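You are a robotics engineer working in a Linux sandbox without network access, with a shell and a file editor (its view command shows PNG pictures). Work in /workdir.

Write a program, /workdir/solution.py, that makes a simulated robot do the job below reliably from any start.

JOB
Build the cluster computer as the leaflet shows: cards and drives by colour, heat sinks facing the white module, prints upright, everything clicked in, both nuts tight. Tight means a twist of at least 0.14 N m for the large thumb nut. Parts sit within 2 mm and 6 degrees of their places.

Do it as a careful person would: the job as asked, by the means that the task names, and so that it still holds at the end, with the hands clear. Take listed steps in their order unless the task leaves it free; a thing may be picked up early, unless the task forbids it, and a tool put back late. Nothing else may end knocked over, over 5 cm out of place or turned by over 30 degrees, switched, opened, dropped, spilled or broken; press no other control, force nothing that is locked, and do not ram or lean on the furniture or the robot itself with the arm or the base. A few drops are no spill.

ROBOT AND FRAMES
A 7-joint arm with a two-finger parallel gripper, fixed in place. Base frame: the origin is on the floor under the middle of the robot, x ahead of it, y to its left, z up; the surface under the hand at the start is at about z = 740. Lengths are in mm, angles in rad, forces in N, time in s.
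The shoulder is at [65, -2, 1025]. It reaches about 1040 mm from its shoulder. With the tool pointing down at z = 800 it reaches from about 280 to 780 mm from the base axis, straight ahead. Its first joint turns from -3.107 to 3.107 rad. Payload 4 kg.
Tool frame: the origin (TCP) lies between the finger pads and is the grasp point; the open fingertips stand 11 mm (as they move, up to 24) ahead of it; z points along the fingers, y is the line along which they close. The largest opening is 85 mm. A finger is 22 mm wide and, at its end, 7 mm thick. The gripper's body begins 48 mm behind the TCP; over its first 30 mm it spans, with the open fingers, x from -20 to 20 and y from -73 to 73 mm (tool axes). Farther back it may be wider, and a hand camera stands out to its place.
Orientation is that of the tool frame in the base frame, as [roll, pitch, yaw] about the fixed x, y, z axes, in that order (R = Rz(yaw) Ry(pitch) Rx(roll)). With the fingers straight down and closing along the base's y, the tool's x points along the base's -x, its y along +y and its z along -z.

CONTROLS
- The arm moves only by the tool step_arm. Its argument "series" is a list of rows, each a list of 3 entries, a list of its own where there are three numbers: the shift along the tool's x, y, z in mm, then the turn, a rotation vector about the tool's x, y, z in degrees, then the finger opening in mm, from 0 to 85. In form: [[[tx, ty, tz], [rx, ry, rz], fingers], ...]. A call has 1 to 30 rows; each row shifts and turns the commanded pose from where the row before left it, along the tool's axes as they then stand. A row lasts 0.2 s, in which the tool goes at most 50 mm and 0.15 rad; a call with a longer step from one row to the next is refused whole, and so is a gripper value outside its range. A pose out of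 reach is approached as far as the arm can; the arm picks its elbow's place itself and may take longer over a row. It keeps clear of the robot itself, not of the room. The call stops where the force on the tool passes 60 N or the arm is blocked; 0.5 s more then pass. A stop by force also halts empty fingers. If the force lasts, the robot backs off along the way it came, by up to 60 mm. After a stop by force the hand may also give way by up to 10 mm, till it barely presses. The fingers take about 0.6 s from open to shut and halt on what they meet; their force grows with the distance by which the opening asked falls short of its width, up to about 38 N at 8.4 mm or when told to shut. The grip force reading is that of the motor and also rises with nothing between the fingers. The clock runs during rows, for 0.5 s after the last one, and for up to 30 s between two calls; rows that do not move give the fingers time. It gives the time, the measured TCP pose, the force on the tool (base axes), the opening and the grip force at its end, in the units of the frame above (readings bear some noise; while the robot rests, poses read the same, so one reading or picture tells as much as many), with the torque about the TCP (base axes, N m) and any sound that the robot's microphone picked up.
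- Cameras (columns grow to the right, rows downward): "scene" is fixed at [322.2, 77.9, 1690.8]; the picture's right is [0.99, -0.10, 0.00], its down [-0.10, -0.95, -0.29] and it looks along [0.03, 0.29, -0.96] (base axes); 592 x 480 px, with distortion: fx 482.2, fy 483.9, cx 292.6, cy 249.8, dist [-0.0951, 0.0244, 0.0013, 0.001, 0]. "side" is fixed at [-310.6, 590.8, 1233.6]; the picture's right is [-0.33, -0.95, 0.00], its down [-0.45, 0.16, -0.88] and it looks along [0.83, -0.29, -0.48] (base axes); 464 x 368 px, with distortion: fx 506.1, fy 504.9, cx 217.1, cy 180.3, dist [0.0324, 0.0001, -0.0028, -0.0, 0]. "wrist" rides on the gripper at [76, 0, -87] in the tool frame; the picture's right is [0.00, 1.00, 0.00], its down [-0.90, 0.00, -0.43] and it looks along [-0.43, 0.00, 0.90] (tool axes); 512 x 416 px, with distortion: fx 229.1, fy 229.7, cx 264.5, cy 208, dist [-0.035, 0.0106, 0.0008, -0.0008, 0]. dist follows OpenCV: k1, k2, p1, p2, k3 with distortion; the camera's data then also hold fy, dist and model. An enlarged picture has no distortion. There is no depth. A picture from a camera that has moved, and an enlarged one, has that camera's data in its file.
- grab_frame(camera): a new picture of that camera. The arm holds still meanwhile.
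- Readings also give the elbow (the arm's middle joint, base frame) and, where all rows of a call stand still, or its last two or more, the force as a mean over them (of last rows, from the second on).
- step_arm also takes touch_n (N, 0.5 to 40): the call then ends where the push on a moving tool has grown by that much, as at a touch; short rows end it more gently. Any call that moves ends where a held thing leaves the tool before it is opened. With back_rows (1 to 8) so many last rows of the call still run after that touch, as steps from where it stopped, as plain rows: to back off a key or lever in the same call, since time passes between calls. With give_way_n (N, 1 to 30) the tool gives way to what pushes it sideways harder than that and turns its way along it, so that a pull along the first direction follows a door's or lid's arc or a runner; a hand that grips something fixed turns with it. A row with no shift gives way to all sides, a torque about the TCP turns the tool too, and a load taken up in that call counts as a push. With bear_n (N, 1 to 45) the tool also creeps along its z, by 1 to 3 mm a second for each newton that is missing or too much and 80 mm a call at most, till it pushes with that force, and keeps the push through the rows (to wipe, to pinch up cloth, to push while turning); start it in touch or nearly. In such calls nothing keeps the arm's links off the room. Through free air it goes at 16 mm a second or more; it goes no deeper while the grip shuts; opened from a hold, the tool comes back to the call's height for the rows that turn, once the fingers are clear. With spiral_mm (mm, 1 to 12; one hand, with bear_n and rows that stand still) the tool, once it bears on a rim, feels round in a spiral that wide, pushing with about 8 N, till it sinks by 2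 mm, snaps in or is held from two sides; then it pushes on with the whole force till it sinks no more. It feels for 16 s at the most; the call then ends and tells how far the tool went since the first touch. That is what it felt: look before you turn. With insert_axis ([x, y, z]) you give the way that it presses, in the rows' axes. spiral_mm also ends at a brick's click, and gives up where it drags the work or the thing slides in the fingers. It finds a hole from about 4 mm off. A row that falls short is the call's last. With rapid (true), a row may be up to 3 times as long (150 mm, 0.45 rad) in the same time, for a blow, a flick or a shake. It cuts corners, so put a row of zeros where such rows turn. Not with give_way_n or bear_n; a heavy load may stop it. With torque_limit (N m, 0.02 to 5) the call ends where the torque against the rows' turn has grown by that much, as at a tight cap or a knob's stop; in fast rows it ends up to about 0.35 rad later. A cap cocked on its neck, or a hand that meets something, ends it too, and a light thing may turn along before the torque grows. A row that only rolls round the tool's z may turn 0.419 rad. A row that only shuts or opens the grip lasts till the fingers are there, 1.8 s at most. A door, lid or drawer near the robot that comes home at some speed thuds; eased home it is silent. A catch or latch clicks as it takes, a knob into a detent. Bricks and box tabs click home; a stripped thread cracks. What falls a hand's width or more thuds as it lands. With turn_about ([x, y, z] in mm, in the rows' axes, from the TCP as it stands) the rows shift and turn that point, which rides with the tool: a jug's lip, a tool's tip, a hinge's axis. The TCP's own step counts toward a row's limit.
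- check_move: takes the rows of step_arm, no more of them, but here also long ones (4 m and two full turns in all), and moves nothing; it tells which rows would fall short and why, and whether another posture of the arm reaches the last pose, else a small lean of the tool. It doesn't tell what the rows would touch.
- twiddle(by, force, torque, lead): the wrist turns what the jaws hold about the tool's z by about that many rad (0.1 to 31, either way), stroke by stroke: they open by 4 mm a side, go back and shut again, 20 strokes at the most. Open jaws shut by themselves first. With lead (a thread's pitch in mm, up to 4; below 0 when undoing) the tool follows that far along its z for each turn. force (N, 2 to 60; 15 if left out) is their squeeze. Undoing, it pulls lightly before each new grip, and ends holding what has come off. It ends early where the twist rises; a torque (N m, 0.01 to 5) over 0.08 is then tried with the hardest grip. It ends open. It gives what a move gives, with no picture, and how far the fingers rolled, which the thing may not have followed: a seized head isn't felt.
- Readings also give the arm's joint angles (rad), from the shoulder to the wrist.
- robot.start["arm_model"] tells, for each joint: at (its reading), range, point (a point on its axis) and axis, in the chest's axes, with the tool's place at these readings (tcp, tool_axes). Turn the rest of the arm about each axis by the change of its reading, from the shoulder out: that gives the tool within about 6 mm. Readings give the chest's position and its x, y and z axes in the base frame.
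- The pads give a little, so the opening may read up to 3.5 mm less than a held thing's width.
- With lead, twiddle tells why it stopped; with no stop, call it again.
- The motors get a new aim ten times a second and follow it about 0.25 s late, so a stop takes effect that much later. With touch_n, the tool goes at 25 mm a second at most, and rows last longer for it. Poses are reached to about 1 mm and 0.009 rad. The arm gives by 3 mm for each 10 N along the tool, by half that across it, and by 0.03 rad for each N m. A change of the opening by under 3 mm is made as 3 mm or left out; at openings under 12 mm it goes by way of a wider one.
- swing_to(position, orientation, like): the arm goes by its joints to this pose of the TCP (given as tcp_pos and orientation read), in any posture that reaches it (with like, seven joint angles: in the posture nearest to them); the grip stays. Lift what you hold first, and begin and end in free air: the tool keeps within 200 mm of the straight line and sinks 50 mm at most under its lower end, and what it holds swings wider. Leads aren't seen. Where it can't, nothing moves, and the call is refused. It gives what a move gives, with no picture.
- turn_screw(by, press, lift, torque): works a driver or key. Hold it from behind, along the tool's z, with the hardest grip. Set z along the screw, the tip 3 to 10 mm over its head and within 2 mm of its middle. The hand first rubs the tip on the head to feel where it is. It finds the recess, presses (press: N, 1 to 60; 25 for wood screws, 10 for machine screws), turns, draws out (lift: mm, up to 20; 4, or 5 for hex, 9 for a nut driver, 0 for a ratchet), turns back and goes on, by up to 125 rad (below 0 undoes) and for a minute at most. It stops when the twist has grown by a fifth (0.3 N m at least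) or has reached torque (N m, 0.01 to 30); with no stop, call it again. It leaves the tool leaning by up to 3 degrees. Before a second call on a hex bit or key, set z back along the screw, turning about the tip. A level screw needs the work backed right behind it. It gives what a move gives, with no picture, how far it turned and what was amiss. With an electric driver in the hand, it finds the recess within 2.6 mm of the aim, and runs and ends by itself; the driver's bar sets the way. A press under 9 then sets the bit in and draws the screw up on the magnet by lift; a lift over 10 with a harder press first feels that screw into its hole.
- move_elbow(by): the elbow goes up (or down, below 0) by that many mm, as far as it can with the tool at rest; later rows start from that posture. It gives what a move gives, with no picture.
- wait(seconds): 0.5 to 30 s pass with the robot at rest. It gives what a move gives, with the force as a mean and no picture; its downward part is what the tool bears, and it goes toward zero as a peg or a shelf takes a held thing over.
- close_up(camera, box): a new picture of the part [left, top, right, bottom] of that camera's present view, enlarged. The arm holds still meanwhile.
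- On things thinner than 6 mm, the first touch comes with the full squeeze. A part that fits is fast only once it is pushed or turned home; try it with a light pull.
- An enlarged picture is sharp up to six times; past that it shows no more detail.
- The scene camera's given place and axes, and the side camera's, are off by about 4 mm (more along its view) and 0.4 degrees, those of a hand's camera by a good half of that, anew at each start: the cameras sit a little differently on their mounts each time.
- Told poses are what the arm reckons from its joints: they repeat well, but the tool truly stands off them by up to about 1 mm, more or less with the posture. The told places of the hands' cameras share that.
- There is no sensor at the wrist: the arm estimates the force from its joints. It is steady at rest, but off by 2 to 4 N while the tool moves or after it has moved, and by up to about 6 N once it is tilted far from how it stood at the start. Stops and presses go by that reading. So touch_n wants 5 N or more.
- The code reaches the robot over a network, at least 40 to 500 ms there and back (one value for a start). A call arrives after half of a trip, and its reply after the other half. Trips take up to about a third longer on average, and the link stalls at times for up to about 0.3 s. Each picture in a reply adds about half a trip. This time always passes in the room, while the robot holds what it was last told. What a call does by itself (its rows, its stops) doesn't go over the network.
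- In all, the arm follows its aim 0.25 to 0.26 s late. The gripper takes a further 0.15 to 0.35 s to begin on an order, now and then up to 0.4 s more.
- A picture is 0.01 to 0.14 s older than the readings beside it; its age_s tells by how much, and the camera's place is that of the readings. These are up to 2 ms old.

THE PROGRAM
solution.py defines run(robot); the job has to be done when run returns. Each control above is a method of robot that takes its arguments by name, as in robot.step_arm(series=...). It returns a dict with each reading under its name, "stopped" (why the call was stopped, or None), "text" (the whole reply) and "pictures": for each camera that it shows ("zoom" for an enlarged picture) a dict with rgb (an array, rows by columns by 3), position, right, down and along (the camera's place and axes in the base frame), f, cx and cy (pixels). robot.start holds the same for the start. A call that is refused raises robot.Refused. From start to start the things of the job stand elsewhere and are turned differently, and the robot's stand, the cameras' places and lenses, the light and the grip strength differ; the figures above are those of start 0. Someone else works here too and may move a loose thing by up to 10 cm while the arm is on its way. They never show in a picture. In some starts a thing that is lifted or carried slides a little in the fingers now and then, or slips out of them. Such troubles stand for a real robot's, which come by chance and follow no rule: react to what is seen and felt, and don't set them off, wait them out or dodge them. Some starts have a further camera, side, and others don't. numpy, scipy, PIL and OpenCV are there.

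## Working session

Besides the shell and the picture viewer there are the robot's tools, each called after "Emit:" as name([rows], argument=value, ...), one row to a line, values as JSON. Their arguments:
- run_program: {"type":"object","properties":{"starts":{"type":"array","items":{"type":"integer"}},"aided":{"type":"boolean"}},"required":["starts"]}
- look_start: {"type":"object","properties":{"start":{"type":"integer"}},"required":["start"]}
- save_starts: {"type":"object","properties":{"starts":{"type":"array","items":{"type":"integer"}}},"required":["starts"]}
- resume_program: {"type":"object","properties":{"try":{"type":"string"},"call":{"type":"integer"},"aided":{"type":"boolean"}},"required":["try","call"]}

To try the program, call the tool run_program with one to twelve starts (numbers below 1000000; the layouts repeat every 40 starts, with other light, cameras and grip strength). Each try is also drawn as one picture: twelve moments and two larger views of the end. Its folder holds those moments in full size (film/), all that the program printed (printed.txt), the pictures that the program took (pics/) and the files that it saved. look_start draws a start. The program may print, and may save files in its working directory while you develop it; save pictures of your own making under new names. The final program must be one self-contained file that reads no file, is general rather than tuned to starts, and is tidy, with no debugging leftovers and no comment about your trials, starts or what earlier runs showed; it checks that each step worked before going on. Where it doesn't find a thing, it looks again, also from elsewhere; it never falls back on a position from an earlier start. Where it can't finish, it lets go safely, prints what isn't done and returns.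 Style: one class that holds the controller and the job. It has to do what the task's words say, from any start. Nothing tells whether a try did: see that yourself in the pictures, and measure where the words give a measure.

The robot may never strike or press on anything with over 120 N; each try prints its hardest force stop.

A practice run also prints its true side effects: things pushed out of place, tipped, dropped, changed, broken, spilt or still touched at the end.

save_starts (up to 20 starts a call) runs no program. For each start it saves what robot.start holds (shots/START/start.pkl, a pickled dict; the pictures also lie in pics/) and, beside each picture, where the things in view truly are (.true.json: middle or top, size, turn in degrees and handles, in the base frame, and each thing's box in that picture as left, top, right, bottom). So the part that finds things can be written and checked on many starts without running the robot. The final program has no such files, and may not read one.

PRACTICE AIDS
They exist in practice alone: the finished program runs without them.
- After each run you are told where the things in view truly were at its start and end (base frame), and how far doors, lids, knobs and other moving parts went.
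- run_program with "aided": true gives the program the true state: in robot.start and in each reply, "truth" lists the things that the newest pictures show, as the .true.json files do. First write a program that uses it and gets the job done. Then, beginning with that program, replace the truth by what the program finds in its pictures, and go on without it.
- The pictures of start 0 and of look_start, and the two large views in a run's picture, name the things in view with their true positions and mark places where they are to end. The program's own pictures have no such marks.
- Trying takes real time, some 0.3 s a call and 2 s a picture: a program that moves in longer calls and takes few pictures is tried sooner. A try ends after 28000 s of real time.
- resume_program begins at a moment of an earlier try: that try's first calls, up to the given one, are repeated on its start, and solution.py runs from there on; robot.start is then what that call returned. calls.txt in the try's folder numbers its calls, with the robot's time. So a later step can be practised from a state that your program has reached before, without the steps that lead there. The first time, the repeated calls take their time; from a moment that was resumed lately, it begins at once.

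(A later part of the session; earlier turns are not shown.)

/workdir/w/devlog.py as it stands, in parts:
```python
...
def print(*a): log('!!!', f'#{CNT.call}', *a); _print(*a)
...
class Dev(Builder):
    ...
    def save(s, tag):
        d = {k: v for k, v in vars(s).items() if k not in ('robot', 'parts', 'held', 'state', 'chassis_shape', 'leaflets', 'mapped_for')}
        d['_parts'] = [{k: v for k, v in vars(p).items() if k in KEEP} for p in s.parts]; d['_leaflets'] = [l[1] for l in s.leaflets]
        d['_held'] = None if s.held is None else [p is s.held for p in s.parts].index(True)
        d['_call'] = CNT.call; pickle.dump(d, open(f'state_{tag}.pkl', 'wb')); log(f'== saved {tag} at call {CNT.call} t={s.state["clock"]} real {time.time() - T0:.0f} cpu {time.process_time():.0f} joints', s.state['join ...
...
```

```bash
cd /workdir && sed -n 1560,2014p solution.py
```

```text
    def rate_detours(self, part):
        """All ways to hold a part and all stages for it, and how awkward each way is at its seat and on each stage."""
        others, final = self.surroundings(apart_from=part), [hold for hold in part.holds if not hold.rolled]
        ways, finish = [], []
        for number, hold in enumerate(final + part.spare):
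            if distance(apply(inv(hold.tool), part.shape.skin), hand_shape(hold.width + 1)) > 0.2:
                ways.append(hold)
                finish.append(self.strain_at_seat(part, hold.tool, hold.width) if number < len(final) else np.inf)
        stages, crowded = self.stages(part)
        strains = [[self.strain_on_mat(stage @ hold.tool, hold.width, hold.gap, others) for hold in ways]
                   for stage in stages]
        return ways, stages, finish, crowded[:, None] + strains

    def plan_detour(self, part):
        """Finds the easiest chain of grips and stages on the mat that leads to a part's seat; tells if there is one."""
        others = self.surroundings(apart_from=part)
        if part.detours is None:
            self.ground = ground_map(self.look_about(), self.chassis[:3, 3], others)
            part.detours = self.rate_detours(part)
        ways, stages, finish, strains = part.detours
        steps, worth = strains + [hold.cost for hold in ways], finish
        for _ in range(4):
            onward = steps + (steps + worth).min(1, keepdims=True) + REGRIP
            worth = np.minimum(finish, onward.min(0))
        least, turns = np.inf, part.turns if part.turns > 2 and abs(part.at[2, 2]) > 0.95 else 1
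        sources = [part.at @ pose(turn=2 * np.pi * turn / turns * Z) for turn in range(turns)]
        for k, (spare, risk), source in product(np.argsort(worth), ((10, 0.0), (5, 1.0)), sources):
            hold, gaps = ways[k], (ways[k].width, ways[k].width + spare)
            tool, cost = source @ hold.grip, hold.cost + risk + worth[k]
            if cost < least and cost + self.strain(tool, *gaps) < least:
                cost += self.strain_on_mat(tool, *gaps, others)
                if cost < least:
                    least, part.at, self.hold, hold.gap = cost, source, hold, gaps[1]
                    self.stage = None if worth[k] == finish[k] else stages[onward[:, k].argmin()]
        return least < np.inf

    def plan_drag(self, part):
        """The tool pose with shut fingers on top of a part, and a shift that takes it into the open; or None."""
        def hindrance(shift):
            stops = [pose(share * shift + 2 * Z) @ part.at for share in (0.15, 0.3, 0.5, 0.75, 1.0, 1.3)]
            crowded = sum(crowding(self.ground, apply(at, points)) for at in stops) / len(points)
            room = sum(clearance(part.shape, at, others, 3) for at in stops)
            return crowded - 5 * room + abs(norm((middle + shift - SHOULDER)[:2]) - 500) / 5

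        others, body = self.surroundings(apart_from=part), part.shape.solids[0]
        points = part.shape.skin[::4] + 12 * unit(part.shape.skin[::4] - part.shape.middle)
        middle = apply(part.at, body.centre)
        top = middle + (body.half / np.maximum(abs(part.at[2, :3]), 0.01)).min() * Z
        shift = min((apply(pose(turn=way * np.pi / 8 * Z), 55 * X) for way in range(16)), key=hindrance)
        tilts = [0 * Z] + [apply(pose(turn=way * np.pi / 4 * Z), tilt * X) for tilt in (0.25, 0.5) for way in range(8)]
        best, least = None, np.inf
        for tilt, twist in product(tilts, np.arange(-6, 7) * np.pi / 8):
            tool = about(top, tilt) @ pointing_down(top + finger_reach(0) * Z, bearing(top) + twist)
            if 2 * lean(tool) < least:
                cost = self.strain(tool, 1, 0, others)
                for share in (0.5, 1.0):
                    cost = cost if cost > least else max(cost, self.strain(pose(share * shift) @ tool, 1, 0, others))
                if cost < least:
                    best, least = (tool, shift), cost
        return best

    # ------------------------------------------------------------ taking a part

    def drag(self, part):
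        """Draws a fallen part away from what it lies against."""
        on_its_stand = part.stand and part.at[2, 2] > 0.8 and part.at[2, 3] > self.table + part.stand - 2.5
        if not on_its_stand and (plan := self.plan_drag(part)):
            tool, shift = plan
            self.gap = 0.0
            self.travel(drawn_in(backed(tool, 25)))
            self.move(backed(tool, -6), touch_n=LIGHT_TOUCH, stride=4)
            self.follow([self.tool] * 2 + path(self.tool, pose(shift) @ self.tool, 5), bear_n=10)
            self.draw_back(45)

    def confirm(self, part, between_fingers=False):
        """Checks in a close picture that a loose part is still where it was seen, and refines its pose.

        Tells whether it has changed only a little. Between the fingers, too little shows to judge its colours.
        """
        spread = 2.0 if between_fingers else 4.0
        view, others = self.look(bounds(part.shape, part.at, 2 * spread)), self.surroundings(apart_from=part)
        found = settle(part, part.at, [view], others, spread)
        if found.support < 0.53 and not between_fingers:
            shifted = max((settle(part, pose(8 * way) @ part.at, [view], others, spread) for way in (X, -X, Y, -Y)),
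                          key=lambda other: other.score)
            found = shifted if shifted.score > 0.6 else found
        if found.support < 0.4 or not between_fingers and (found.support < 0.53 or found.match < 0.15):
            part.decoys.append(apply(part.at, part.key.centre))
            part.at, part.hint = None, part.at[:3, 3]
            raise Trouble('it is not where it was seen')
        if not part.upset and found.at[2, 3] < self.table - 2.5:
            part.hint, part.upset = part.at[:3, 3], True
            raise Trouble('it no longer stands as it did')
        step, part.at = offset(part.at, found.at), found.at
        return norm(step[:3]) < 2 * spread and norm(step[3:]) < 0.2

    def take(self, part):
        """Picks a part up."""
        self.clicked = False
        if abs(self.state['joint angles'][2]) > 0.8:
            self.move(self.aloft(self.tool, 60))
            self.swing(self.tool)
        if part.at is not None and part.hint is not None:
            found = self.examine(part, part.at)
            part.at, part.hint = (found.at, None) if found else (None, part.hint)
        if part.at is None:
            self.hunt(part)
        for _ in range(3):
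            if self.stuck or not self.plan(part):
                if part.upset:
                    self.drag(part)
                part.at, part.hint, part.upset, self.stuck = None, part.at[:3, 3], True, False
                raise Trouble('the hand has no room to take it')
            self.gap = self.hold.gap
            self.travel(drawn_in(backed(part.at @ self.hold.grip, 55)))
            if self.confirm(part):
                break
        if not part.upset:
            self.move(backed(part.at @ self.hold.grip, 30))
        if not self.nudge(part.at @ self.hold.grip, touch_n=LIGHT_TOUCH):
            if self.tool[2, 3] - (part.at @ self.hold.grip)[2, 3] > 1.5:
                self.snags.append(part.at @ self.hold.grip)
                raise Trouble('the fingers met something beside it')
        if not self.confirm(part, between_fingers=True):
            raise Trouble('it does not lie as it seemed to')
        if norm(offset(self.tool, part.at @ self.hold.grip)[:3]) > 1.8:
            self.nudge(part.at @ self.hold.grip, touch_n=LIGHT_TOUCH)
        step = offset(self.hold.grip, inv(part.at) @ self.tool) * (1, 0, 1, 0, 1, 0)
        self.set_gap(0.0)
        if not -4 < self.state['finger_gap'] - self.hold.width < 2.5:
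            raise Trouble('the fingers did not close on it squarely')
        self.held, self.in_hand = part, inv(moved(self.hold.tool, step))
        self.gripped = self.in_hand
        way_out = part.at[:3, 2] if part.at[2, 2] > 0.8 and part.kind != 'backplane' else Z
        if not self.move(pose((part.stand + 15) * way_out) @ self.tool, stride=10):
            raise Trouble('it would not come up')

    def turn_round(self):
        """Notes that the held part is half a turn from how it seemed to be."""
        poses = self.held.at, self.in_hand, self.gripped
        self.held.at, self.in_hand, self.gripped = (at @ pose(turn=np.pi * Z) for at in poses)

    def check_heat_sink(self):
        """Makes sure which way round the held card is."""
        self.move(self.aloft(self.tool))
        view = self.look(bounds(self.held.shape, self.tool @ self.in_hand, 8))
        if fin_evidence(self.feel(view, ()).at, view) < 0:
            self.turn_round()

    def feel(self, view, others):
        """Measures how the held part sits between the fingers, where it may have slid or swung."""
        def fitted(aside, down, pitch, spread=(4, 0.7, 4, 0.04, 0.1, 0.01), widths=(3.0, 1.5, 0.7, 0.3)):
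            start = frame @ pose((aside, 0, down), pitch * Y) @ pose(-15 * Z) @ self.gripped
            return fit(self.held.shape, start, [view], others, spread, frame, widths)

        def rating(other):
            return other.support * colour_match(self.held.shape, other.at, [view], others)

        frame = view.tool @ pose(15 * Z)
        found = still = fitted(0, 0, 0, (1.0, 0.7, 1.0, 0.01, 0.02, 0.01), (1.0, 0.5, 0.3))
        slid = max((fitted(0, *start) for start in product((0, 6), (0, -0.2, 0.2))), key=lambda other: other.support)
        if slid.support > max(found.support + 0.07, 0.4):
            found = slid
        if found.support < 0.58:
            starts = product((0, -9, 9), (0, 8, 16), np.arange(-1.2, 1.25, 0.15))
            swung = max((fitted(*start) for start in starts), key=rating)
            if swung.support > 0.58 and rating(swung) > rating(found) + 0.1:
                found = swung
        self.in_hand = inv(view.tool) @ found.at
        if found is not still:
            self.gripped = self.in_hand
        return found

    def let_go(self):
        """Opens the fingers and draws them back."""
        self.held = None
        self.set_gap(self.hold.width + 6)
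        self.draw_back(45)

    def set_down(self, at):
        """Lowers the held part to a pose in which it rests, until it touches, and leaves it there."""
        part = self.held
        self.travel(drawn_in(raised(at @ inv(self.in_hand), part.stand + 25)))
        self.feel(self.look(bounds(part.shape, self.tool @ self.in_hand, 8)), ())
        if self.nudge(raised(at @ inv(self.in_hand), part.stand + 5), touch_n=LIGHT_TOUCH):
            self.move(raised(self.tool, -part.stand - 15), touch_n=LIGHT_TOUCH, stride=3)
        part.at, self.stage = self.tool @ self.in_hand, None
        part.hint, part.upset = part.at[:3, 3], True
        self.hold.cost += 0.3
        self.let_go()

    def put_away(self):
        """Puts the held part back where it was laid out or, failing that, on the mat as the grip allows."""
        part, gaps, others = self.held, (self.hold.width, self.hold.width + 6), self.surroundings()
        place, tool = part.at, inv(self.in_hand)
        if part.upset or self.strain(place @ tool, *gaps, others) == np.inf:
            stages, crowded = self.stages(part)
            costs = crowded + [self.strain_on_mat(stage @ tool, *gaps, others) - 2 * stage[2, 2] for stage in stages]
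            if costs.min() < np.inf:
                place = stages[costs.argmin()]
        self.set_down(place)

    # ------------------------------------------------------------ building a part in

    def sight(self, seat, reach=1.0):
        """Measures the held part and its seat in one picture; gives the tool pose that has the part seated."""
        part, assembly = self.held, self.assembly()
        around = apply(self.chassis @ seat, 25 * reach * np.array([X, Y, -X, -Y]))
        view = self.look(np.vstack([around, bounds(part.shape, self.tool @ self.in_hand, 3),
                                    bounds(part.shape, self.chassis @ seat, 3)]))
        held = self.feel(view, [(assembly, self.chassis)])
        if part.kind == 'guide' and reach > 1 and facing(part, held.at, [view], ()) < 0:
            self.turn_round()
            raise Trouble('its grooves face the wrong way')
        found = fit(assembly, self.chassis, [view], [(part.shape, held.at)],
                    (reach, reach, 0.3, 0.002, 0.002, 0.005 * reach), self.chassis @ seat, (reach, reach / 2, 0.5, 0.3))
        if found.support < 0.36 and reach > 1:
            centre = self.chassis[:3, 3]
            if not self.spot_chassis(self.peer(centre, posture(self.tool)[5], 380), centre, 180):
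                raise Trouble('the chassis is not where it was')
            raise Trouble('the chassis has been moved')
        self.place_chassis((found.at + self.chassis) / 2)
        return found.at @ seat @ inv(self.in_hand)

    def short_of(self, seated):
        """How far the held part is from its seat: sideways, and in height."""
        step = (self.tool @ self.in_hand - seated @ self.in_hand)[:3, 3]
        return norm(step[:2]), step[2]

    def bring(self, part):
        """Carries the held part to the chassis and lines it up just over its seat; gives that seat."""
        for _ in range(2):
            cost, goal = self.best_pose(part, raised(self.chassis @ part.seat, 2), inv(self.in_hand),
                                        self.hold.width - 2, self.hold.width + 4, part.entry + 3)
            if cost == np.inf:
                self.put_away()
                raise Trouble('it has slid too far in the fingers')
            seat, before = inv(self.chassis) @ raised(goal, -2), self.in_hand
            self.travel(self.aloft(raised(goal, part.entry + 8) @ inv(self.in_hand)))
            seated = self.sight(seat, 2.0)
            if norm(offset(before, self.in_hand) / (3, 3, 3, 0.05, 0.05, 0.05)) < 1:
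                break
        self.move(raised(seated, max(self.short_of(seated)[1] - 25, part.entry + 10)))
        for _ in range(4):
            if not self.nudge(raised(seated, part.entry + 3), stride=15, touch_n=LIGHT_TOUCH):
                self.draw_back(8)
            seated = self.sight(seat)
            if self.short_of(seated)[0] < 0.6:
                break
        return seat

    def shortfall(self, seat):
        """Looks how far the held part still stands over its seat."""
        aside, short = self.short_of(self.sight(seat))
        if aside > 5 and not self.clicked:
            raise Trouble('it went beside its seat')
        return short

    def push(self, force):
        """Pushes straight down up to a force."""
        self.move(raised(self.tool, -0.3 * force - 10), stride=2, touch_n=force)

    def feel_in(self, force):
        """Feels round for the opening under the held part, then pushes."""
        self.move(pause=5, bear_n=force, spiral_mm=3.0, insert_axis=(self.tool[:3, :3].T @ -Z).tolist())

    def insert(self, part):
        """Sets the held part into its seat, as far as the grip can push it, and lets go."""
        if part.kind == 'card':
            self.check_heat_sink()
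        seat = self.bring(part)
        self.clicked = False
        self.move(raised(self.tool, -part.entry - 12), touch_n=LIGHT_TOUCH, stride=5)
        short = self.shortfall(seat)
        if short > part.snug and not self.clicked:
            self.feel_in(10)
            short = self.shortfall(seat)
        allowed = part.snug
        if part.snap and short < part.snug:
            grip = self.in_hand
            self.push(part.snap)
            if not self.clicked:
                short = self.shortfall(seat)
                if short > 3 and norm((self.in_hand - grip)[:3, 3]) < 2.5:
                    self.feel_in(part.snap)
                    short, allowed = self.shortfall(seat), 4.0
        if short > allowed and not self.clicked:
            raise Trouble('it would not go into its seat')
        part.seated, part.at = True, self.chassis @ part.seat if self.clicked else self.tool @ self.in_hand
        self.let_go()

    def look_at_seat(self, part):
        """A picture of a part's seat from above; the chassis is measured anew by it."""
        seat = self.chassis @ part.seat
        self.travel(self.viewpoint(apply(seat, part.shape.middle), np.clip(posture(self.tool)[5], -2, 2), 220, 0.35))
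        view = self.look(bounds(part.shape, seat, 30))
        found = fit(self.assembly(), self.chassis, [view], [(part.shape, seat)], (2, 2, 0.3, 0.002, 0.002, 0.01), seat)
        if found.support > 0.45:
            self.place_chassis(found.at)
        return view

    def check_seat(self, part):
        """Looks whether a part that was lost over its seat has dropped into it."""
        place, self.dropped = self.dropped, None
        if place is not None and norm((place - (self.chassis @ part.seat)[:3, 3])[:2]) < 50:
            view, others = self.look_at_seat(part), self.surroundings()
            found = max((fit(part.shape, raised(self.chassis @ part.seat, height), [view], others, SEATED)
                         for height in (0, part.snug - 1.5)), key=lambda found: found.support)
            if found.support > 0.53 and colour_match(part.shape, found.at, [view], others) > 0.25:
                part.seated, part.at, part.hint = True, found.at, None

    def height_in_seat(self, part):
        """Checks that a part which was let go stands in its seat; tells how far over its end place."""
        view = self.look(bounds(part.shape, part.at, 8))
        found = fit(part.shape, part.at, [view], self.surroundings(apart_from=part), SEATED)
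        if found.support < 0.3:
            self.dropped = part.at[:3, 3]
            part.seated, part.at, part.hint, part.upset = False, None, self.dropped, True
            raise Trouble('it did not stay in its seat')
        return found.at[2, 3] - (self.chassis @ part.seat)[2, 3]

    def press_home(self, part):
        """Presses with shut fingers on a part that stands in its seat."""
        aside = SLOTS['green'] if part.kind == 'backplane' else 0
        top = pointing_down((aside, 0, part.shape.corners[:, 2].max() + finger_reach(0)), 0)
        tool = min((self.chassis @ part.seat @ top @ pose(turn=turn * Z) for turn in (0, np.pi)),
                   key=lambda tool: abs(posture(tool)[5] - posture(self.tool)[5]) + 10 * (not in_reach(tool)))
        self.gap = 0.0
        self.travel(raised(tool, 30))
        self.move(raised(tool, -6), touch_n=LIGHT_TOUCH, stride=5)
        for force in (30, 40):
            if not self.clicked:
                self.push(force)
        self.draw_back(15)
        part.at = self.chassis @ part.seat
        self.gap = self.hold.width + 6
        self.draw_back(25)

    def tighten(self, part):
        """Runs a nut down its rod in rolls that keep within the wrist's turn, until it resists twice in a row."""
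        rod, resisted = (self.chassis @ part.seat)[:3, 3], 0
        for _ in range(24):
            self.gap = 28.0
            tool = pointing_down(np.r_[rod[:2], part.at[2, 3] + 2.5 + finger_reach(20)], bearing(rod) + 2.0)
            if norm(self.tool[:3, 3] - tool[:3, 3]) > 10:
                self.travel(raised(tool, 20))
            roll = posture(self.tool)[5] - posture(tool)[5]
            self.follow([self.tool @ pose(turn=angle * Z) for angle in np.linspace(0, roll, 2 + int(abs(roll) / 0.4))])
            if not self.move(tool, touch_n=LIGHT_TOUCH):
                raise Trouble('the fingers met something beside it')
            self.note(self.robot.twiddle(by=4.0, lead=NUT_PITCH, torque=NUT_TWIST))
            part.at = raised(part.at, -NUT_PITCH * self.state['fingers rolled'] / (2 * np.pi))
            part.at[2, 3] = max(part.at[2, 3], rod[2])
            stopped = self.state['stopped'] or ''
            if stopped and 'twist' not in stopped:
                raise Trouble(stopped)
            resisted = resisted + 1 if stopped else 0
            if resisted == 2:
                self.draw_back(45)
                return
        raise Trouble('it would not come tight')

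    def secure(self, part):
        """Does what a part in its seat still needs, and checks the outcome."""
        if lean(self.tool) > 0.4 and part.kind == 'nut' or norm((self.tool - part.at)[:3, 3]) > 170:
            height = (part.at - self.chassis @ part.seat)[2, 3]
            self.look_at_seat(part)
            part.at = raised(self.chassis @ part.seat, height)
        self.height_in_seat(part)
        if part.kind == 'nut':
            self.tighten(part)
        elif part.snap and not self.clicked:
            self.press_home(part)
        else:
            return
        height = self.height_in_seat(part)
        if part.kind == 'nut' and height > 3:
            part.at = raised(self.chassis @ part.seat, height)
            raise Trouble('it stands too high')
        if part.snap and not self.clicked:
            part.seated, part.at, part.upset = False, raised(self.chassis @ part.seat, height), True
            part.hint = part.at[:3, 3]
            raise Trouble('it did not click in')

    # ------------------------------------------------------------ the job

    def build_in(self, part):
        """Takes one part to its place; after a mishap it clears the hand and goes on from how things stand."""
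        self.snags, self.stuck, mishaps = [], False, []
        for _ in range(20):
            try:
                self.check_seat(part)
                if not part.seated:
                    if not self.held:
                        self.take(part)
                    if self.stage is not None:
                        self.set_down(self.stage)
                        continue
                    self.insert(part)
                self.secure(part)
                part.done, part.at = True, self.chassis @ part.seat
                return
            except (Trouble, self.robot.Refused) as trouble:
                print(f'{part.name}: {trouble}')
                mishaps.append(str(trouble))
                self.recover(part, len(mishaps) % 3 == 0)
                if mishaps.count(mishaps[-1]) > (2 if 'nowhere' in mishaps[-1] else 5):
                    break
        raise Trouble(f'the {part.name} could not be built in')

    def recover(self, part, start_over):
        """Takes the hand out of harm's way; to start over, it puts its load back and will try another hold."""
        try:
            if not self.held and self.hold:
                self.set_gap(max(self.gap, self.hold.width + 6))
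            self.draw_back(part.entry + 10 if self.held else 45)
            if self.hold and start_over and not part.seated:
                self.hold.cost += 2
                self.stuck = part.upset and not self.held
                if self.held:
                    self.put_away()
                elif part.at is not None:
                    part.at, part.hint = None, part.at[:3, 3]
                part.upset, part.decoys, part.detours = True, [], None
        except (Trouble, self.robot.Refused) as trouble:
            print(f'{part.name}: {trouble}')

    def build(self):
        try:
            self.find_chassis()
            self.calibrate()
            self.survey()
            for part in self.parts:
                self.inspect_hint(part)
            for part in self.parts:
                self.build_in(part)
        except (Trouble, self.robot.Refused) as trouble:
            print(f'Stopping: {trouble}.')
        self.retire()
        missing = [part.name for part in self.parts if not part.done]
        print(f'Not built in: {", ".join(missing)}.' if missing else 'The cluster computer is built.')

    def retire(self):
        """Leaves the hand empty and high over the work."""
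        try:
            if self.held:
                self.put_away()
            self.move(self.aloft(self.tool, 80))
        except (Trouble, self.robot.Refused) as trouble:
            print(f'While clearing the hand: {trouble}.')


def run(robot):
    Builder(robot).build()
```

```bash
cd /workdir && wc -l runs/036_start5028/calls.txt && awk '{print}' runs/036_start5028/calls.txt | cut -c1-110 | tail -260 | head -200; ls runs/036_start5028/pics | wc -l
```

```text
709 runs/036_start5028/calls.txt
450 1030.3 s step_arm
451 1030.6 s close_up
452 1032.2 s step_arm
453 1032.5 s close_up
454 1034.5 s step_arm
455 1034.9 s close_up
456 1037.7 s step_arm
457 1038.0 s close_up
458 1044.2 s step_arm
459 1044.6 s close_up
460 1046.5 s step_arm
461 1047.9 s step_arm
462 1048.3 s close_up
463 1051.3 s step_arm
464 1051.7 s close_up
465 1052.9 s step_arm
466 1054.9 s step_arm
467 1055.3 s close_up
468 1056.5 s step_arm
469 1057.9 s step_arm
470 1063.0 s step_arm
471 1063.3 s close_up
472 1063.8 s close_up
473 1068.2 s step_arm
474 1068.5 s close_up
475 1069.0 s close_up
476 1072.9 s step_arm
477 1073.2 s close_up
478 1073.7 s close_up
479 1076.3 s step_arm
480 1076.6 s close_up
481 1077.1 s close_up
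482 1079.7 s step_arm
483 1080.0 s close_up
484 1080.5 s close_up
485 1083.3 s step_arm
486 1083.6 s close_up
487 1084.1 s close_up
488 1086.9 s step_arm
489 1087.2 s close_up
490 1087.7 s close_up
491 1090.3 s step_arm
492 1090.6 s close_up
493 1091.2 s close_up
494 1097.8 s step_arm
495 1098.1 s close_up
496 1098.7 s close_up
497 1102.7 s step_arm
498 1103.0 s close_up
499 1103.5 s close_up
500 1107.5 s step_arm
501 1107.8 s close_up
502 1108.3 s close_up
503 1126.1 s step_arm
504 1126.4 s close_up
505 1130.8 s step_arm
506 1131.2 s close_up
507 1135.6 s step_arm
508 1135.9 s close_up
509 1147.7 s step_arm
510 1148.1 s close_up
511 1151.3 s step_arm
512 1151.7 s close_up
513 1152.9 s step_arm
514 1154.4 s step_arm
515 1160.4 s step_arm
516 1160.7 s close_up
517 1161.2 s close_up
518 1165.2 s step_arm
519 1165.6 s close_up
520 1166.1 s close_up
521 1170.1 s step_arm
522 1170.5 s close_up
523 1170.9 s close_up
524 1187.4 s step_arm
525 1187.8 s close_up
526 1192.2 s step_arm
527 1192.5 s close_up
528 1197.0 s step_arm
529 1197.3 s close_up
530 1210.0 s step_arm
531 1210.3 s close_up
532 1210.8 s close_up
533 1213.6 s step_arm
534 1214.0 s close_up
535 1214.5 s close_up
536 1216.9 s step_arm
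537 1217.3 s close_up
538 1217.7 s close_up
539 1220.5 s step_arm
540 1220.9 s close_up
541 1221.4 s close_up
542 1224.2 s step_arm
543 1224.6 s close_up
544 1225.1 s close_up
545 1227.3 s step_arm
546 1227.6 s close_up
547 1228.1 s close_up
548 1251.2 s step_arm
549 1251.5 s close_up
550 1256.7 s step_arm
551 1257.0 s close_up
552 1261.4 s step_arm
553 1261.7 s close_up
554 1271.5 s step_arm
555 1273.8 s step_arm
556 1281.5 s step_arm
557 1283.3 s step_arm
558 1283.6 s close_up
559 1284.1 s close_up
560 1288.1 s step_arm
561 1288.5 s close_up
562 1289.0 s close_up
563 1293.0 s step_arm
564 1293.3 s close_up
565 1293.8 s close_up
566 1311.3 s step_arm
567 1311.7 s close_up
568 1316.1 s step_arm
569 1316.5 s close_up
570 1320.9 s step_arm
571 1321.2 s close_up
572 1333.2 s step_arm
573 1333.5 s close_up
574 1336.7 s step_arm
575 1337.1 s close_up
576 1338.3 s step_arm
577 1339.7 s step_arm
578 1345.7 s step_arm
579 1346.1 s close_up
580 1346.6 s close_up
581 1350.6 s step_arm
582 1350.9 s close_up
583 1351.4 s close_up
584 1355.5 s step_arm
585 1355.8 s close_up
586 1356.3 s close_up
587 1370.8 s step_arm
588 1371.2 s close_up
589 1371.7 s close_up
590 1374.3 s step_arm
591 1374.7 s close_up
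592 1375.2 s close_up
593 1378.0 s step_arm
594 1378.5 s close_up
595 1378.9 s close_up
596 1381.7 s step_arm
597 1382.0 s close_up
598 1382.5 s close_up
599 1385.3 s step_arm
600 1385.6 s close_up
601 1386.0 s close_up
602 1388.7 s step_arm
603 1389.0 s close_up
604 1389.5 s close_up
605 1414.2 s step_arm
606 1414.6 s close_up
607 1419.0 s step_arm
608 1419.3 s close_up
609 1423.9 s step_arm
610 1424.2 s close_up
611 1441.0 s step_arm
612 1442.9 s step_arm
613 1443.2 s close_up
614 1447.6 s step_arm
615 1448.0 s close_up
616 1452.3 s step_arm
617 1452.7 s close_up
618 1463.5 s step_arm
619 1464.8 s step_arm
620 1470.9 s step_arm
621 1471.2 s close_up
622 1471.7 s close_up
623 1476.1 s step_arm
624 1476.4 s close_up
625 1476.9 s close_up
626 1479.7 s step_arm
627 1480.0 s close_up
628 1481.2 s step_arm
629 1483.4 s step_arm
630 1483.7 s close_up
631 1484.9 s step_arm
632 1486.4 s step_arm
633 1492.5 s step_arm
634 1492.8 s close_up
635 1493.3 s close_up
636 1497.3 s step_arm
637 1497.6 s close_up
638 1498.1 s close_up
639 1502.1 s step_arm
640 1502.4 s close_up
641 1502.9 s close_up
642 1522.7 s step_arm
643 1523.0 s close_up
644 1527.5 s step_arm
645 1527.8 s close_up
646 1532.3 s step_arm
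647 1532.7 s close_up
648 1543.5 s step_arm
649 1543.8 s close_up
564
```

```bash
cd /workdir && ls runs/036_start5028/pics | grep png | sed -n '170,290p' | tr '\n' ' '; tail -62 runs/036_start5028/calls.txt | tr '\n' ';'; ls w | head -100
```

```text
533_zoom.png 535_zoom.png 536_zoom.png 538_zoom.png 539_zoom.png 541_zoom.png 542_zoom.png 544_zoom.png 545_zoom.png 547_zoom.png 548_zoom.png 550_zoom.png 551_zoom.png 553_zoom.png 555_zoom.png 557_zoom.png 560_zoom.png 562_zoom.png 566_zoom.png 567_zoom.png 569_zoom.png 570_zoom.png 572_zoom.png 573_zoom.png 575_zoom.png 577_zoom.png 579_zoom.png 582_zoom.png 583_zoom.png 585_zoom.png 586_zoom.png 588_zoom.png 589_zoom.png 591_zoom.png 592_zoom.png 594_zoom.png 595_zoom.png 597_zoom.png 598_zoom.png 600_zoom.png 602_zoom.png 604_zoom.png 610_zoom.png 611_zoom.png 613_zoom.png 614_zoom.png 616_zoom.png 617_zoom.png 619_zoom.png 621_zoom.png 623_zoom.png 625_zoom.png 627_zoom.png 632_zoom.png 633_zoom.png 635_zoom.png 636_zoom.png 638_zoom.png 639_zoom.png 641_zoom.png 642_zoom.png 644_zoom.png 645_zoom.png 647_zoom.png 648_zoom.png 650_zoom.png 651_zoom.png 653_zoom.png 654_zoom.png 656_zoom.png 657_zoom.png 659_zoom.png 662_zoom.png 664_zoom.png 667_zoom.png 669_zoom.png 671_zoom.png 675_zoom.png 676_zoom.png 678_zoom.png 679_zoom.png 681_zoom.png 684_zoom.png 688_zoom.png 689_zoom.png 692_zoom.png 693_zoom.png 695_zoom.png 696_zoom.png 698_zoom.png 700_zoom.png 702_zoom.png 704_zoom.png 706_zoom.png 710_zoom.png 713_zoom.png 715_zoom.png 717_zoom.png 721_zoom.png 723_zoom.png 726_zoom.png 731_zoom.png 734_zoom.png 736_zoom.png 738_zoom.png 740_zoom.png 745_zoom.png 747_zoom.png 750_zoom.png 754_zoom.png 757_zoom.png 759_zoom.png 764_zoom.png 648 1543.5 s step_arm;649 1543.8 s close_up;650 1547.0 s step_arm;651 1547.3 s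 close_up;652 1549.0 s step_arm;653 1550.4 s step_arm;654 1553.6 s step_arm;655 1554.0 s close_up;656 1556.3 s step_arm;657 1557.9 s step_arm;658 1558.2 s close_up;659 1559.8 s step_arm;660 1560.1 s close_up;661 1562.2 s step_arm;662 1562.6 s close_up;663 1565.8 s step_arm;664 1567.2 s step_arm;665 1568.6 s step_arm;666 1569.0 s close_up;667 1572.0 s step_arm;668 1572.3 s close_up;669 1573.5 s step_arm;670 1575.6 s step_arm;671 1575.9 s close_up;672 1577.6 s step_arm;673 1579.0 s step_arm;674 1581.9 s step_arm;675 1582.3 s close_up;676 1583.8 s step_arm;677 1585.4 s step_arm;678 1585.8 s close_up;679 1587.2 s step_arm;680 1587.5 s close_up;681 1588.9 s step_arm;682 1589.3 s close_up;683 1591.2 s step_arm;684 1591.5 s close_up;685 1594.5 s step_arm;686 1596.9 s step_arm;687 1598.3 s step_arm;688 1599.4 s step_arm;689 1599.8 s close_up;690 1602.4 s step_arm;691 1602.7 s close_up;692 1604.1 s step_arm;693 1606.2 s step_arm;694 1606.6 s close_up;695 1608.3 s step_arm;696 1609.7 s step_arm;697 1612.2 s step_arm;698 1612.6 s close_up;699 1614.2 s step_arm;700 1615.8 s step_arm;701 1616.1 s close_up;702 1618.2 s step_arm;703 1618.5 s close_up;704 1621.5 s step_arm;705 1623.4 s step_arm;706 1624.8 s step_arm;707 1625.9 s step_arm;708 1626.2 s close_up;709 1627.6 s step_arm;__pycache__
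ba.py
ba2.py
base.py
base2.py
brief.sh
colours.pkl
crop.py
crops.py
data.py
det0.png
det14.png
det15.png
det163.png
det168.png
det169.png
det171.png
det174.png
det181.png
det182.png
det188.png
det189.png
det192.png
det196.png
det199.png
det2.png
det5.png
det9.png
dev.py
devlog.py
drop.py
drop2.py
e1.py
e2.py
e3.py
e32.py
e33.py
e4.py
ed.py
end036.png
final_v11.py
fit_back.pkl
fit_card.pkl
fit_drive.pkl
fit_fan.pkl
fit_guide.pkl
fit_nut.pkl
fit_orange.pkl
fit_pillar.pkl
fit_plate.pkl
fit_white.pkl
fix0.pkl
fs.py
ims.pkl
ins.py
lay.py
lay2.py
lint.py
m.png
m0.png
m2.png
m20.png
m3.png
m4.png
m_chassis.py
m_parts.py
mix.py
mk.sh
mods.pkl
mont.py
o1.txt
o2.txt
ov.py
prof.py
quick.py
rec.sh
res.sh
show.py
src_v1
src_v10
src_v11
src_v2
src_v3
src_v4
src_v5
src_v6
src_v7
src_v8
src_v9
t1.py
t10.py
t11.py
t12.py
t13.py
t2.py
t20.py
t21.py
t22.py
t23.py
t24.py
```

```bash
cd /workdir && cat > w/m5028.py <<'E'
from PIL import Image, ImageDraw
import glob,sys
d='runs/036_start5028/pics/'
allp=sorted(glob.glob(d+'*_zoom.png'))
calls=[l.split() for l in open('runs/036_start5028/calls.txt')]
cu=[int(c[0]) for c in calls if c[-1]=='close_up']
print(len(cu),len(allp))
m=dict(zip(cu,allp))
sel=[int(a) for a in sys.argv[2:]]
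n=4
W=Image.new('RGB',(n*400,((len(sel)+n-1)//n)*400))
for i,c in enumerate(sel):
    im=Image.open(m[c]).convert('RGB'); im.thumbnail((400,400))
    ImageDraw.Draw(im).text((4,4),f'{c} {m[c][-12:]}',fill=(255,255,0))
    W.paste(im,((i%n)*400,(i//n)*400))
W.save(sys.argv[1])
E
python3 w/m5028.py w/m.png 451 453 464 467 504 506 508 510 512 525 527 529 573 575 627 630
```

```text
279 279
```

View /workdir/w/m.png

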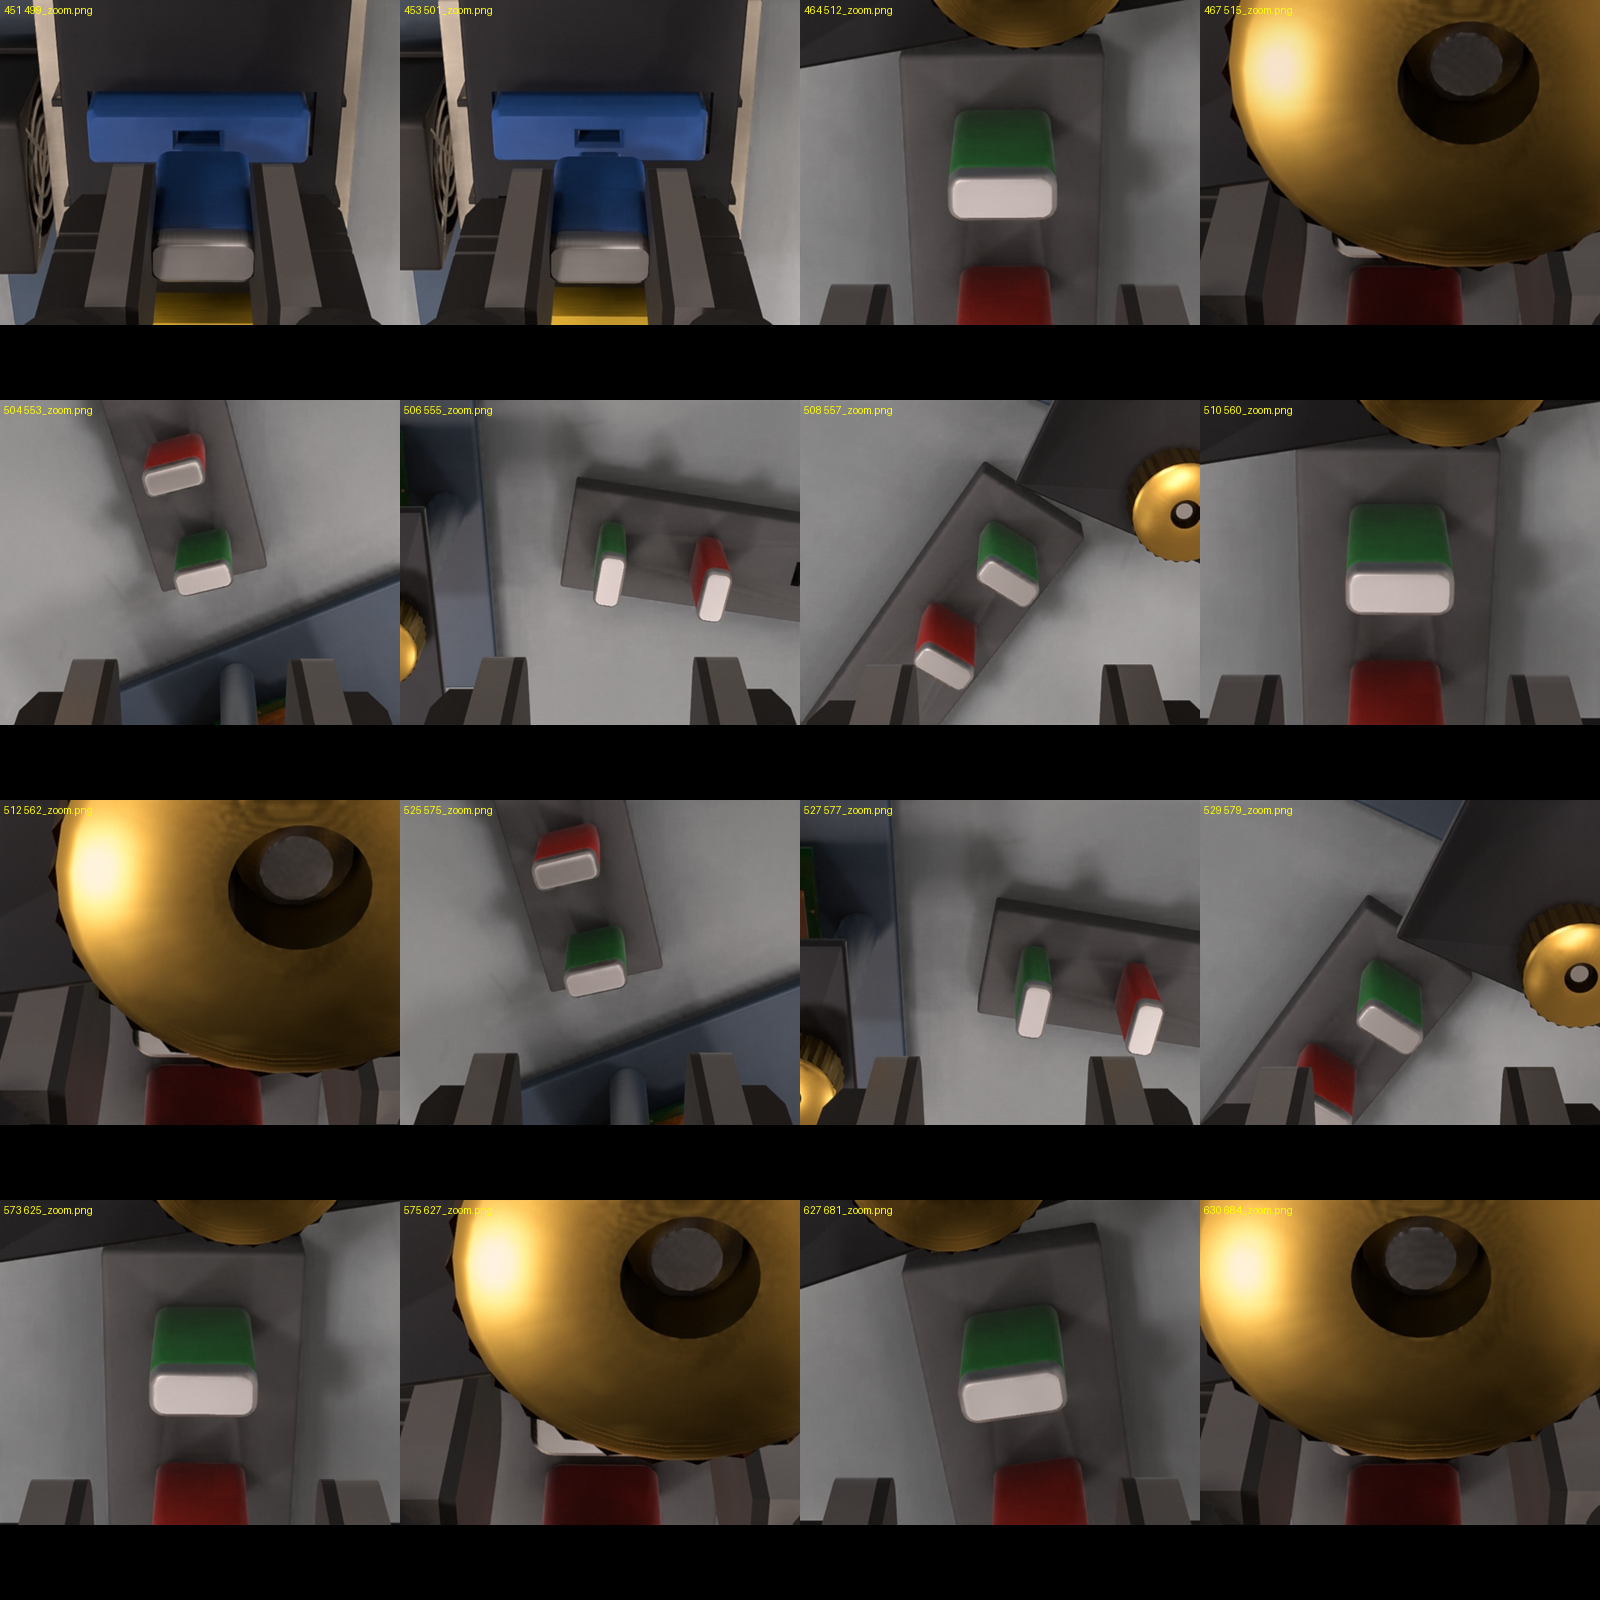

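```bash
cd /workdir && sed -n 352,424p solution.py; cat w/res.sh; cat w/mk.sh; cat w/quick.py; cat w/mix.py; cat w/ed.py
```

```text
    eye = apply(inv(at), view.camera[:3, 3])
    place, first, second = thing.edges[:, :3], thing.edges[:, 3:6], thing.edges[:, 6:9]
    rounding, outline, crease = thing.edges[:, 9:].T
    axis = place - rounding[:, None] * (first + second)
    ray = unit(eye - axis)
    a, b = (ray * first).sum(1), (ray * second).sum(1)
    both = (a > 0) & (b > 0)
    out = np.where(both[:, None], first + second, abs(b)[:, None] * first + abs(a)[:, None] * second)
    place = axis + rounding[:, None] * unit(out)
    weight = np.where(both, crease, outline) * (np.maximum(a, b) > 0.04)
    keep = np.flatnonzero(weight > 0)
    keep = keep[in_sight(place[keep], at, view, others)]
    keep = keep[~hidden(place[keep], eye, thing.solids, own=True)]
    return place[keep], np.cross(first[keep], second[keep]), weight[keep]


def edge_search(thing, at, view, others, reach):
    """For each visible edge sample, the steps of colour found across it within reach (mm)."""
    place, along, weight = edges_in_view(thing, at, view, others)
    if len(place) < 4:
        return None
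    points = apply(at, place)
    pixel = project(view, points)
    run = unit(project(view, apply(at, place + 0.1 * along)) - pixel)
    across = np.c_[-run[:, 1], run[:, 0]]
    scale = view.f / apply(inv(view.camera), points)[:, 2]
    span = int(min(reach * np.median(scale), 60)) + 4
    steps = np.arange(-span, span + 1.0)
    grid = pixel[:, None] + steps[None, :, None] * across[:, None]
    profile = sum(sample(view.image, grid + shift * run[:, None]) for shift in (-1.5, 0, 1.5)) / 3
    slope = norm(profile[:, 2:] - profile[:, :-2])
    left, middle, right = slope[:, :-2], slope[:, 1:-1], slope[:, 2:]
    peak = (middle > left) & (middle >= right)
    where = steps[2:-2] + 0.5 * (left - right) / np.minimum(left - 2 * middle + right, -1e-9)
    contrast = middle / (profile[:, 2:-2].mean(2) + 25)
    strength = np.clip((contrast - 0.015) / 0.08, 0, 1) * np.sqrt(middle / slope.max(1, keepdims=True).clip(1e-6))
    return SimpleNamespace(view=view, place=place, pixel=pixel, across=across, scale=scale, weight=weight,
                           where=where * peak, strength=strength * peak)


def edge_errors(found, at, width):
    """Each sample's distance (mm) to the step that it most likely belongs to, and the trust in that."""
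    shift = ((project(found.view, apply(at, found.place)) - found.pixel) * found.across).sum(1)
    error = (found.where - shift[:, None]) / found.scale[:, None]
    width = np.maximum(width, 0.8 / found.scale)[:, None]
    likely = found.strength * np.exp(-0.5 * (error / width) ** 2)
    total = likely.sum(1)
    return (likely * error).sum(1) / (total + 1e-9), found.weight * total / (total + 0.15)


def edge_slopes(found, at, frame):
    """How each sample moves across its edge (mm) with a small shift and turn in the axes of a frame."""
    local = apply(inv(found.view.camera) @ at, found.place)
    push = np.c_[found.across, -(found.across * local[:, :2]).sum(1) / local[:, 2]]
    push = push @ (inv(found.view.camera) @ frame)[:3, :3]
    return np.c_[push, np.cross(apply(inv(frame) @ at, found.place), push)]


def fit(thing, at, views, others, spread, frame=None, widths=(2.0, 1.0, 0.5, 0.3)):
    """Brings a shape's edges onto those of the pictures, and tells what share of them is seen there.

    spread is how far the pose may be off: shifts and turns in the axes of frame, or of the shape itself.
    """
    frame = at if frame is None else frame
    rest, step, stiffness = inv(frame) @ at, np.zeros(6), np.diag(np.asarray(spread, float) ** -2)
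    for width in widths:
        searches = [edge_search(thing, at, view, others, 3 * width) for view in views]
        searches = [found for found in searches if found]
        for _ in range(4):
            normal, pull, seen, expected = stiffness.copy(), -stiffness @ step, 0.0, 0.0
            for found in searches:
                error, trust = edge_errors(found, at, width)
                slopes = edge_slopes(found, at, frame @ pose(step[:3]))
#!/bin/bash
# res.sh run call part
(cat /workdir/w/quick.py; echo "def run(robot): b = Quick(robot, '$1/state_c$2'); guarded(lambda: (b.recover(b.parts[$3], False), b.build_in(b.parts[$3]), b.retire()))") | /workdir/w/mk.sh
#!/bin/bash
cat /workdir/src/[a-d]_*.py /workdir/w/devlog.py - > /workdir/solution.py
class Quick(Dev):
    def tighten(s, part):
        if START % 4 == 0 and part is s.parts[13]: return Dev.tighten(s, part)
        s.clicked = True; part.at = s.chassis @ part.seat; s.skip = True
    def height_in_seat(s, part):
        if vars(s).pop('skip', 0): return 0.0
        return Dev.height_in_seat(s, part)
def run(robot):
    if START not in PLAN:
        b = Dev(robot); return guarded(b.build)
    b = Dropper(robot); only, b.todo = PLAN[START]; guarded(lambda: b.some(only))
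A,B,C,D=['/workdir/src/'+x for x in ('a_geom.py','b_parts.py','c_find.py','d_job.py')]
def sub(f, old, new):
    s=open(f).read(); assert s.count(old)==1, (s.count(old), old[:70]); open(f,'w').write(s.replace(old,new))
def between(f, a, b, new):
    s=open(f).read(); i=s.index(a); j=s.index(b,i+1); open(f,'w').write(s[:i]+new+s[j:])
```

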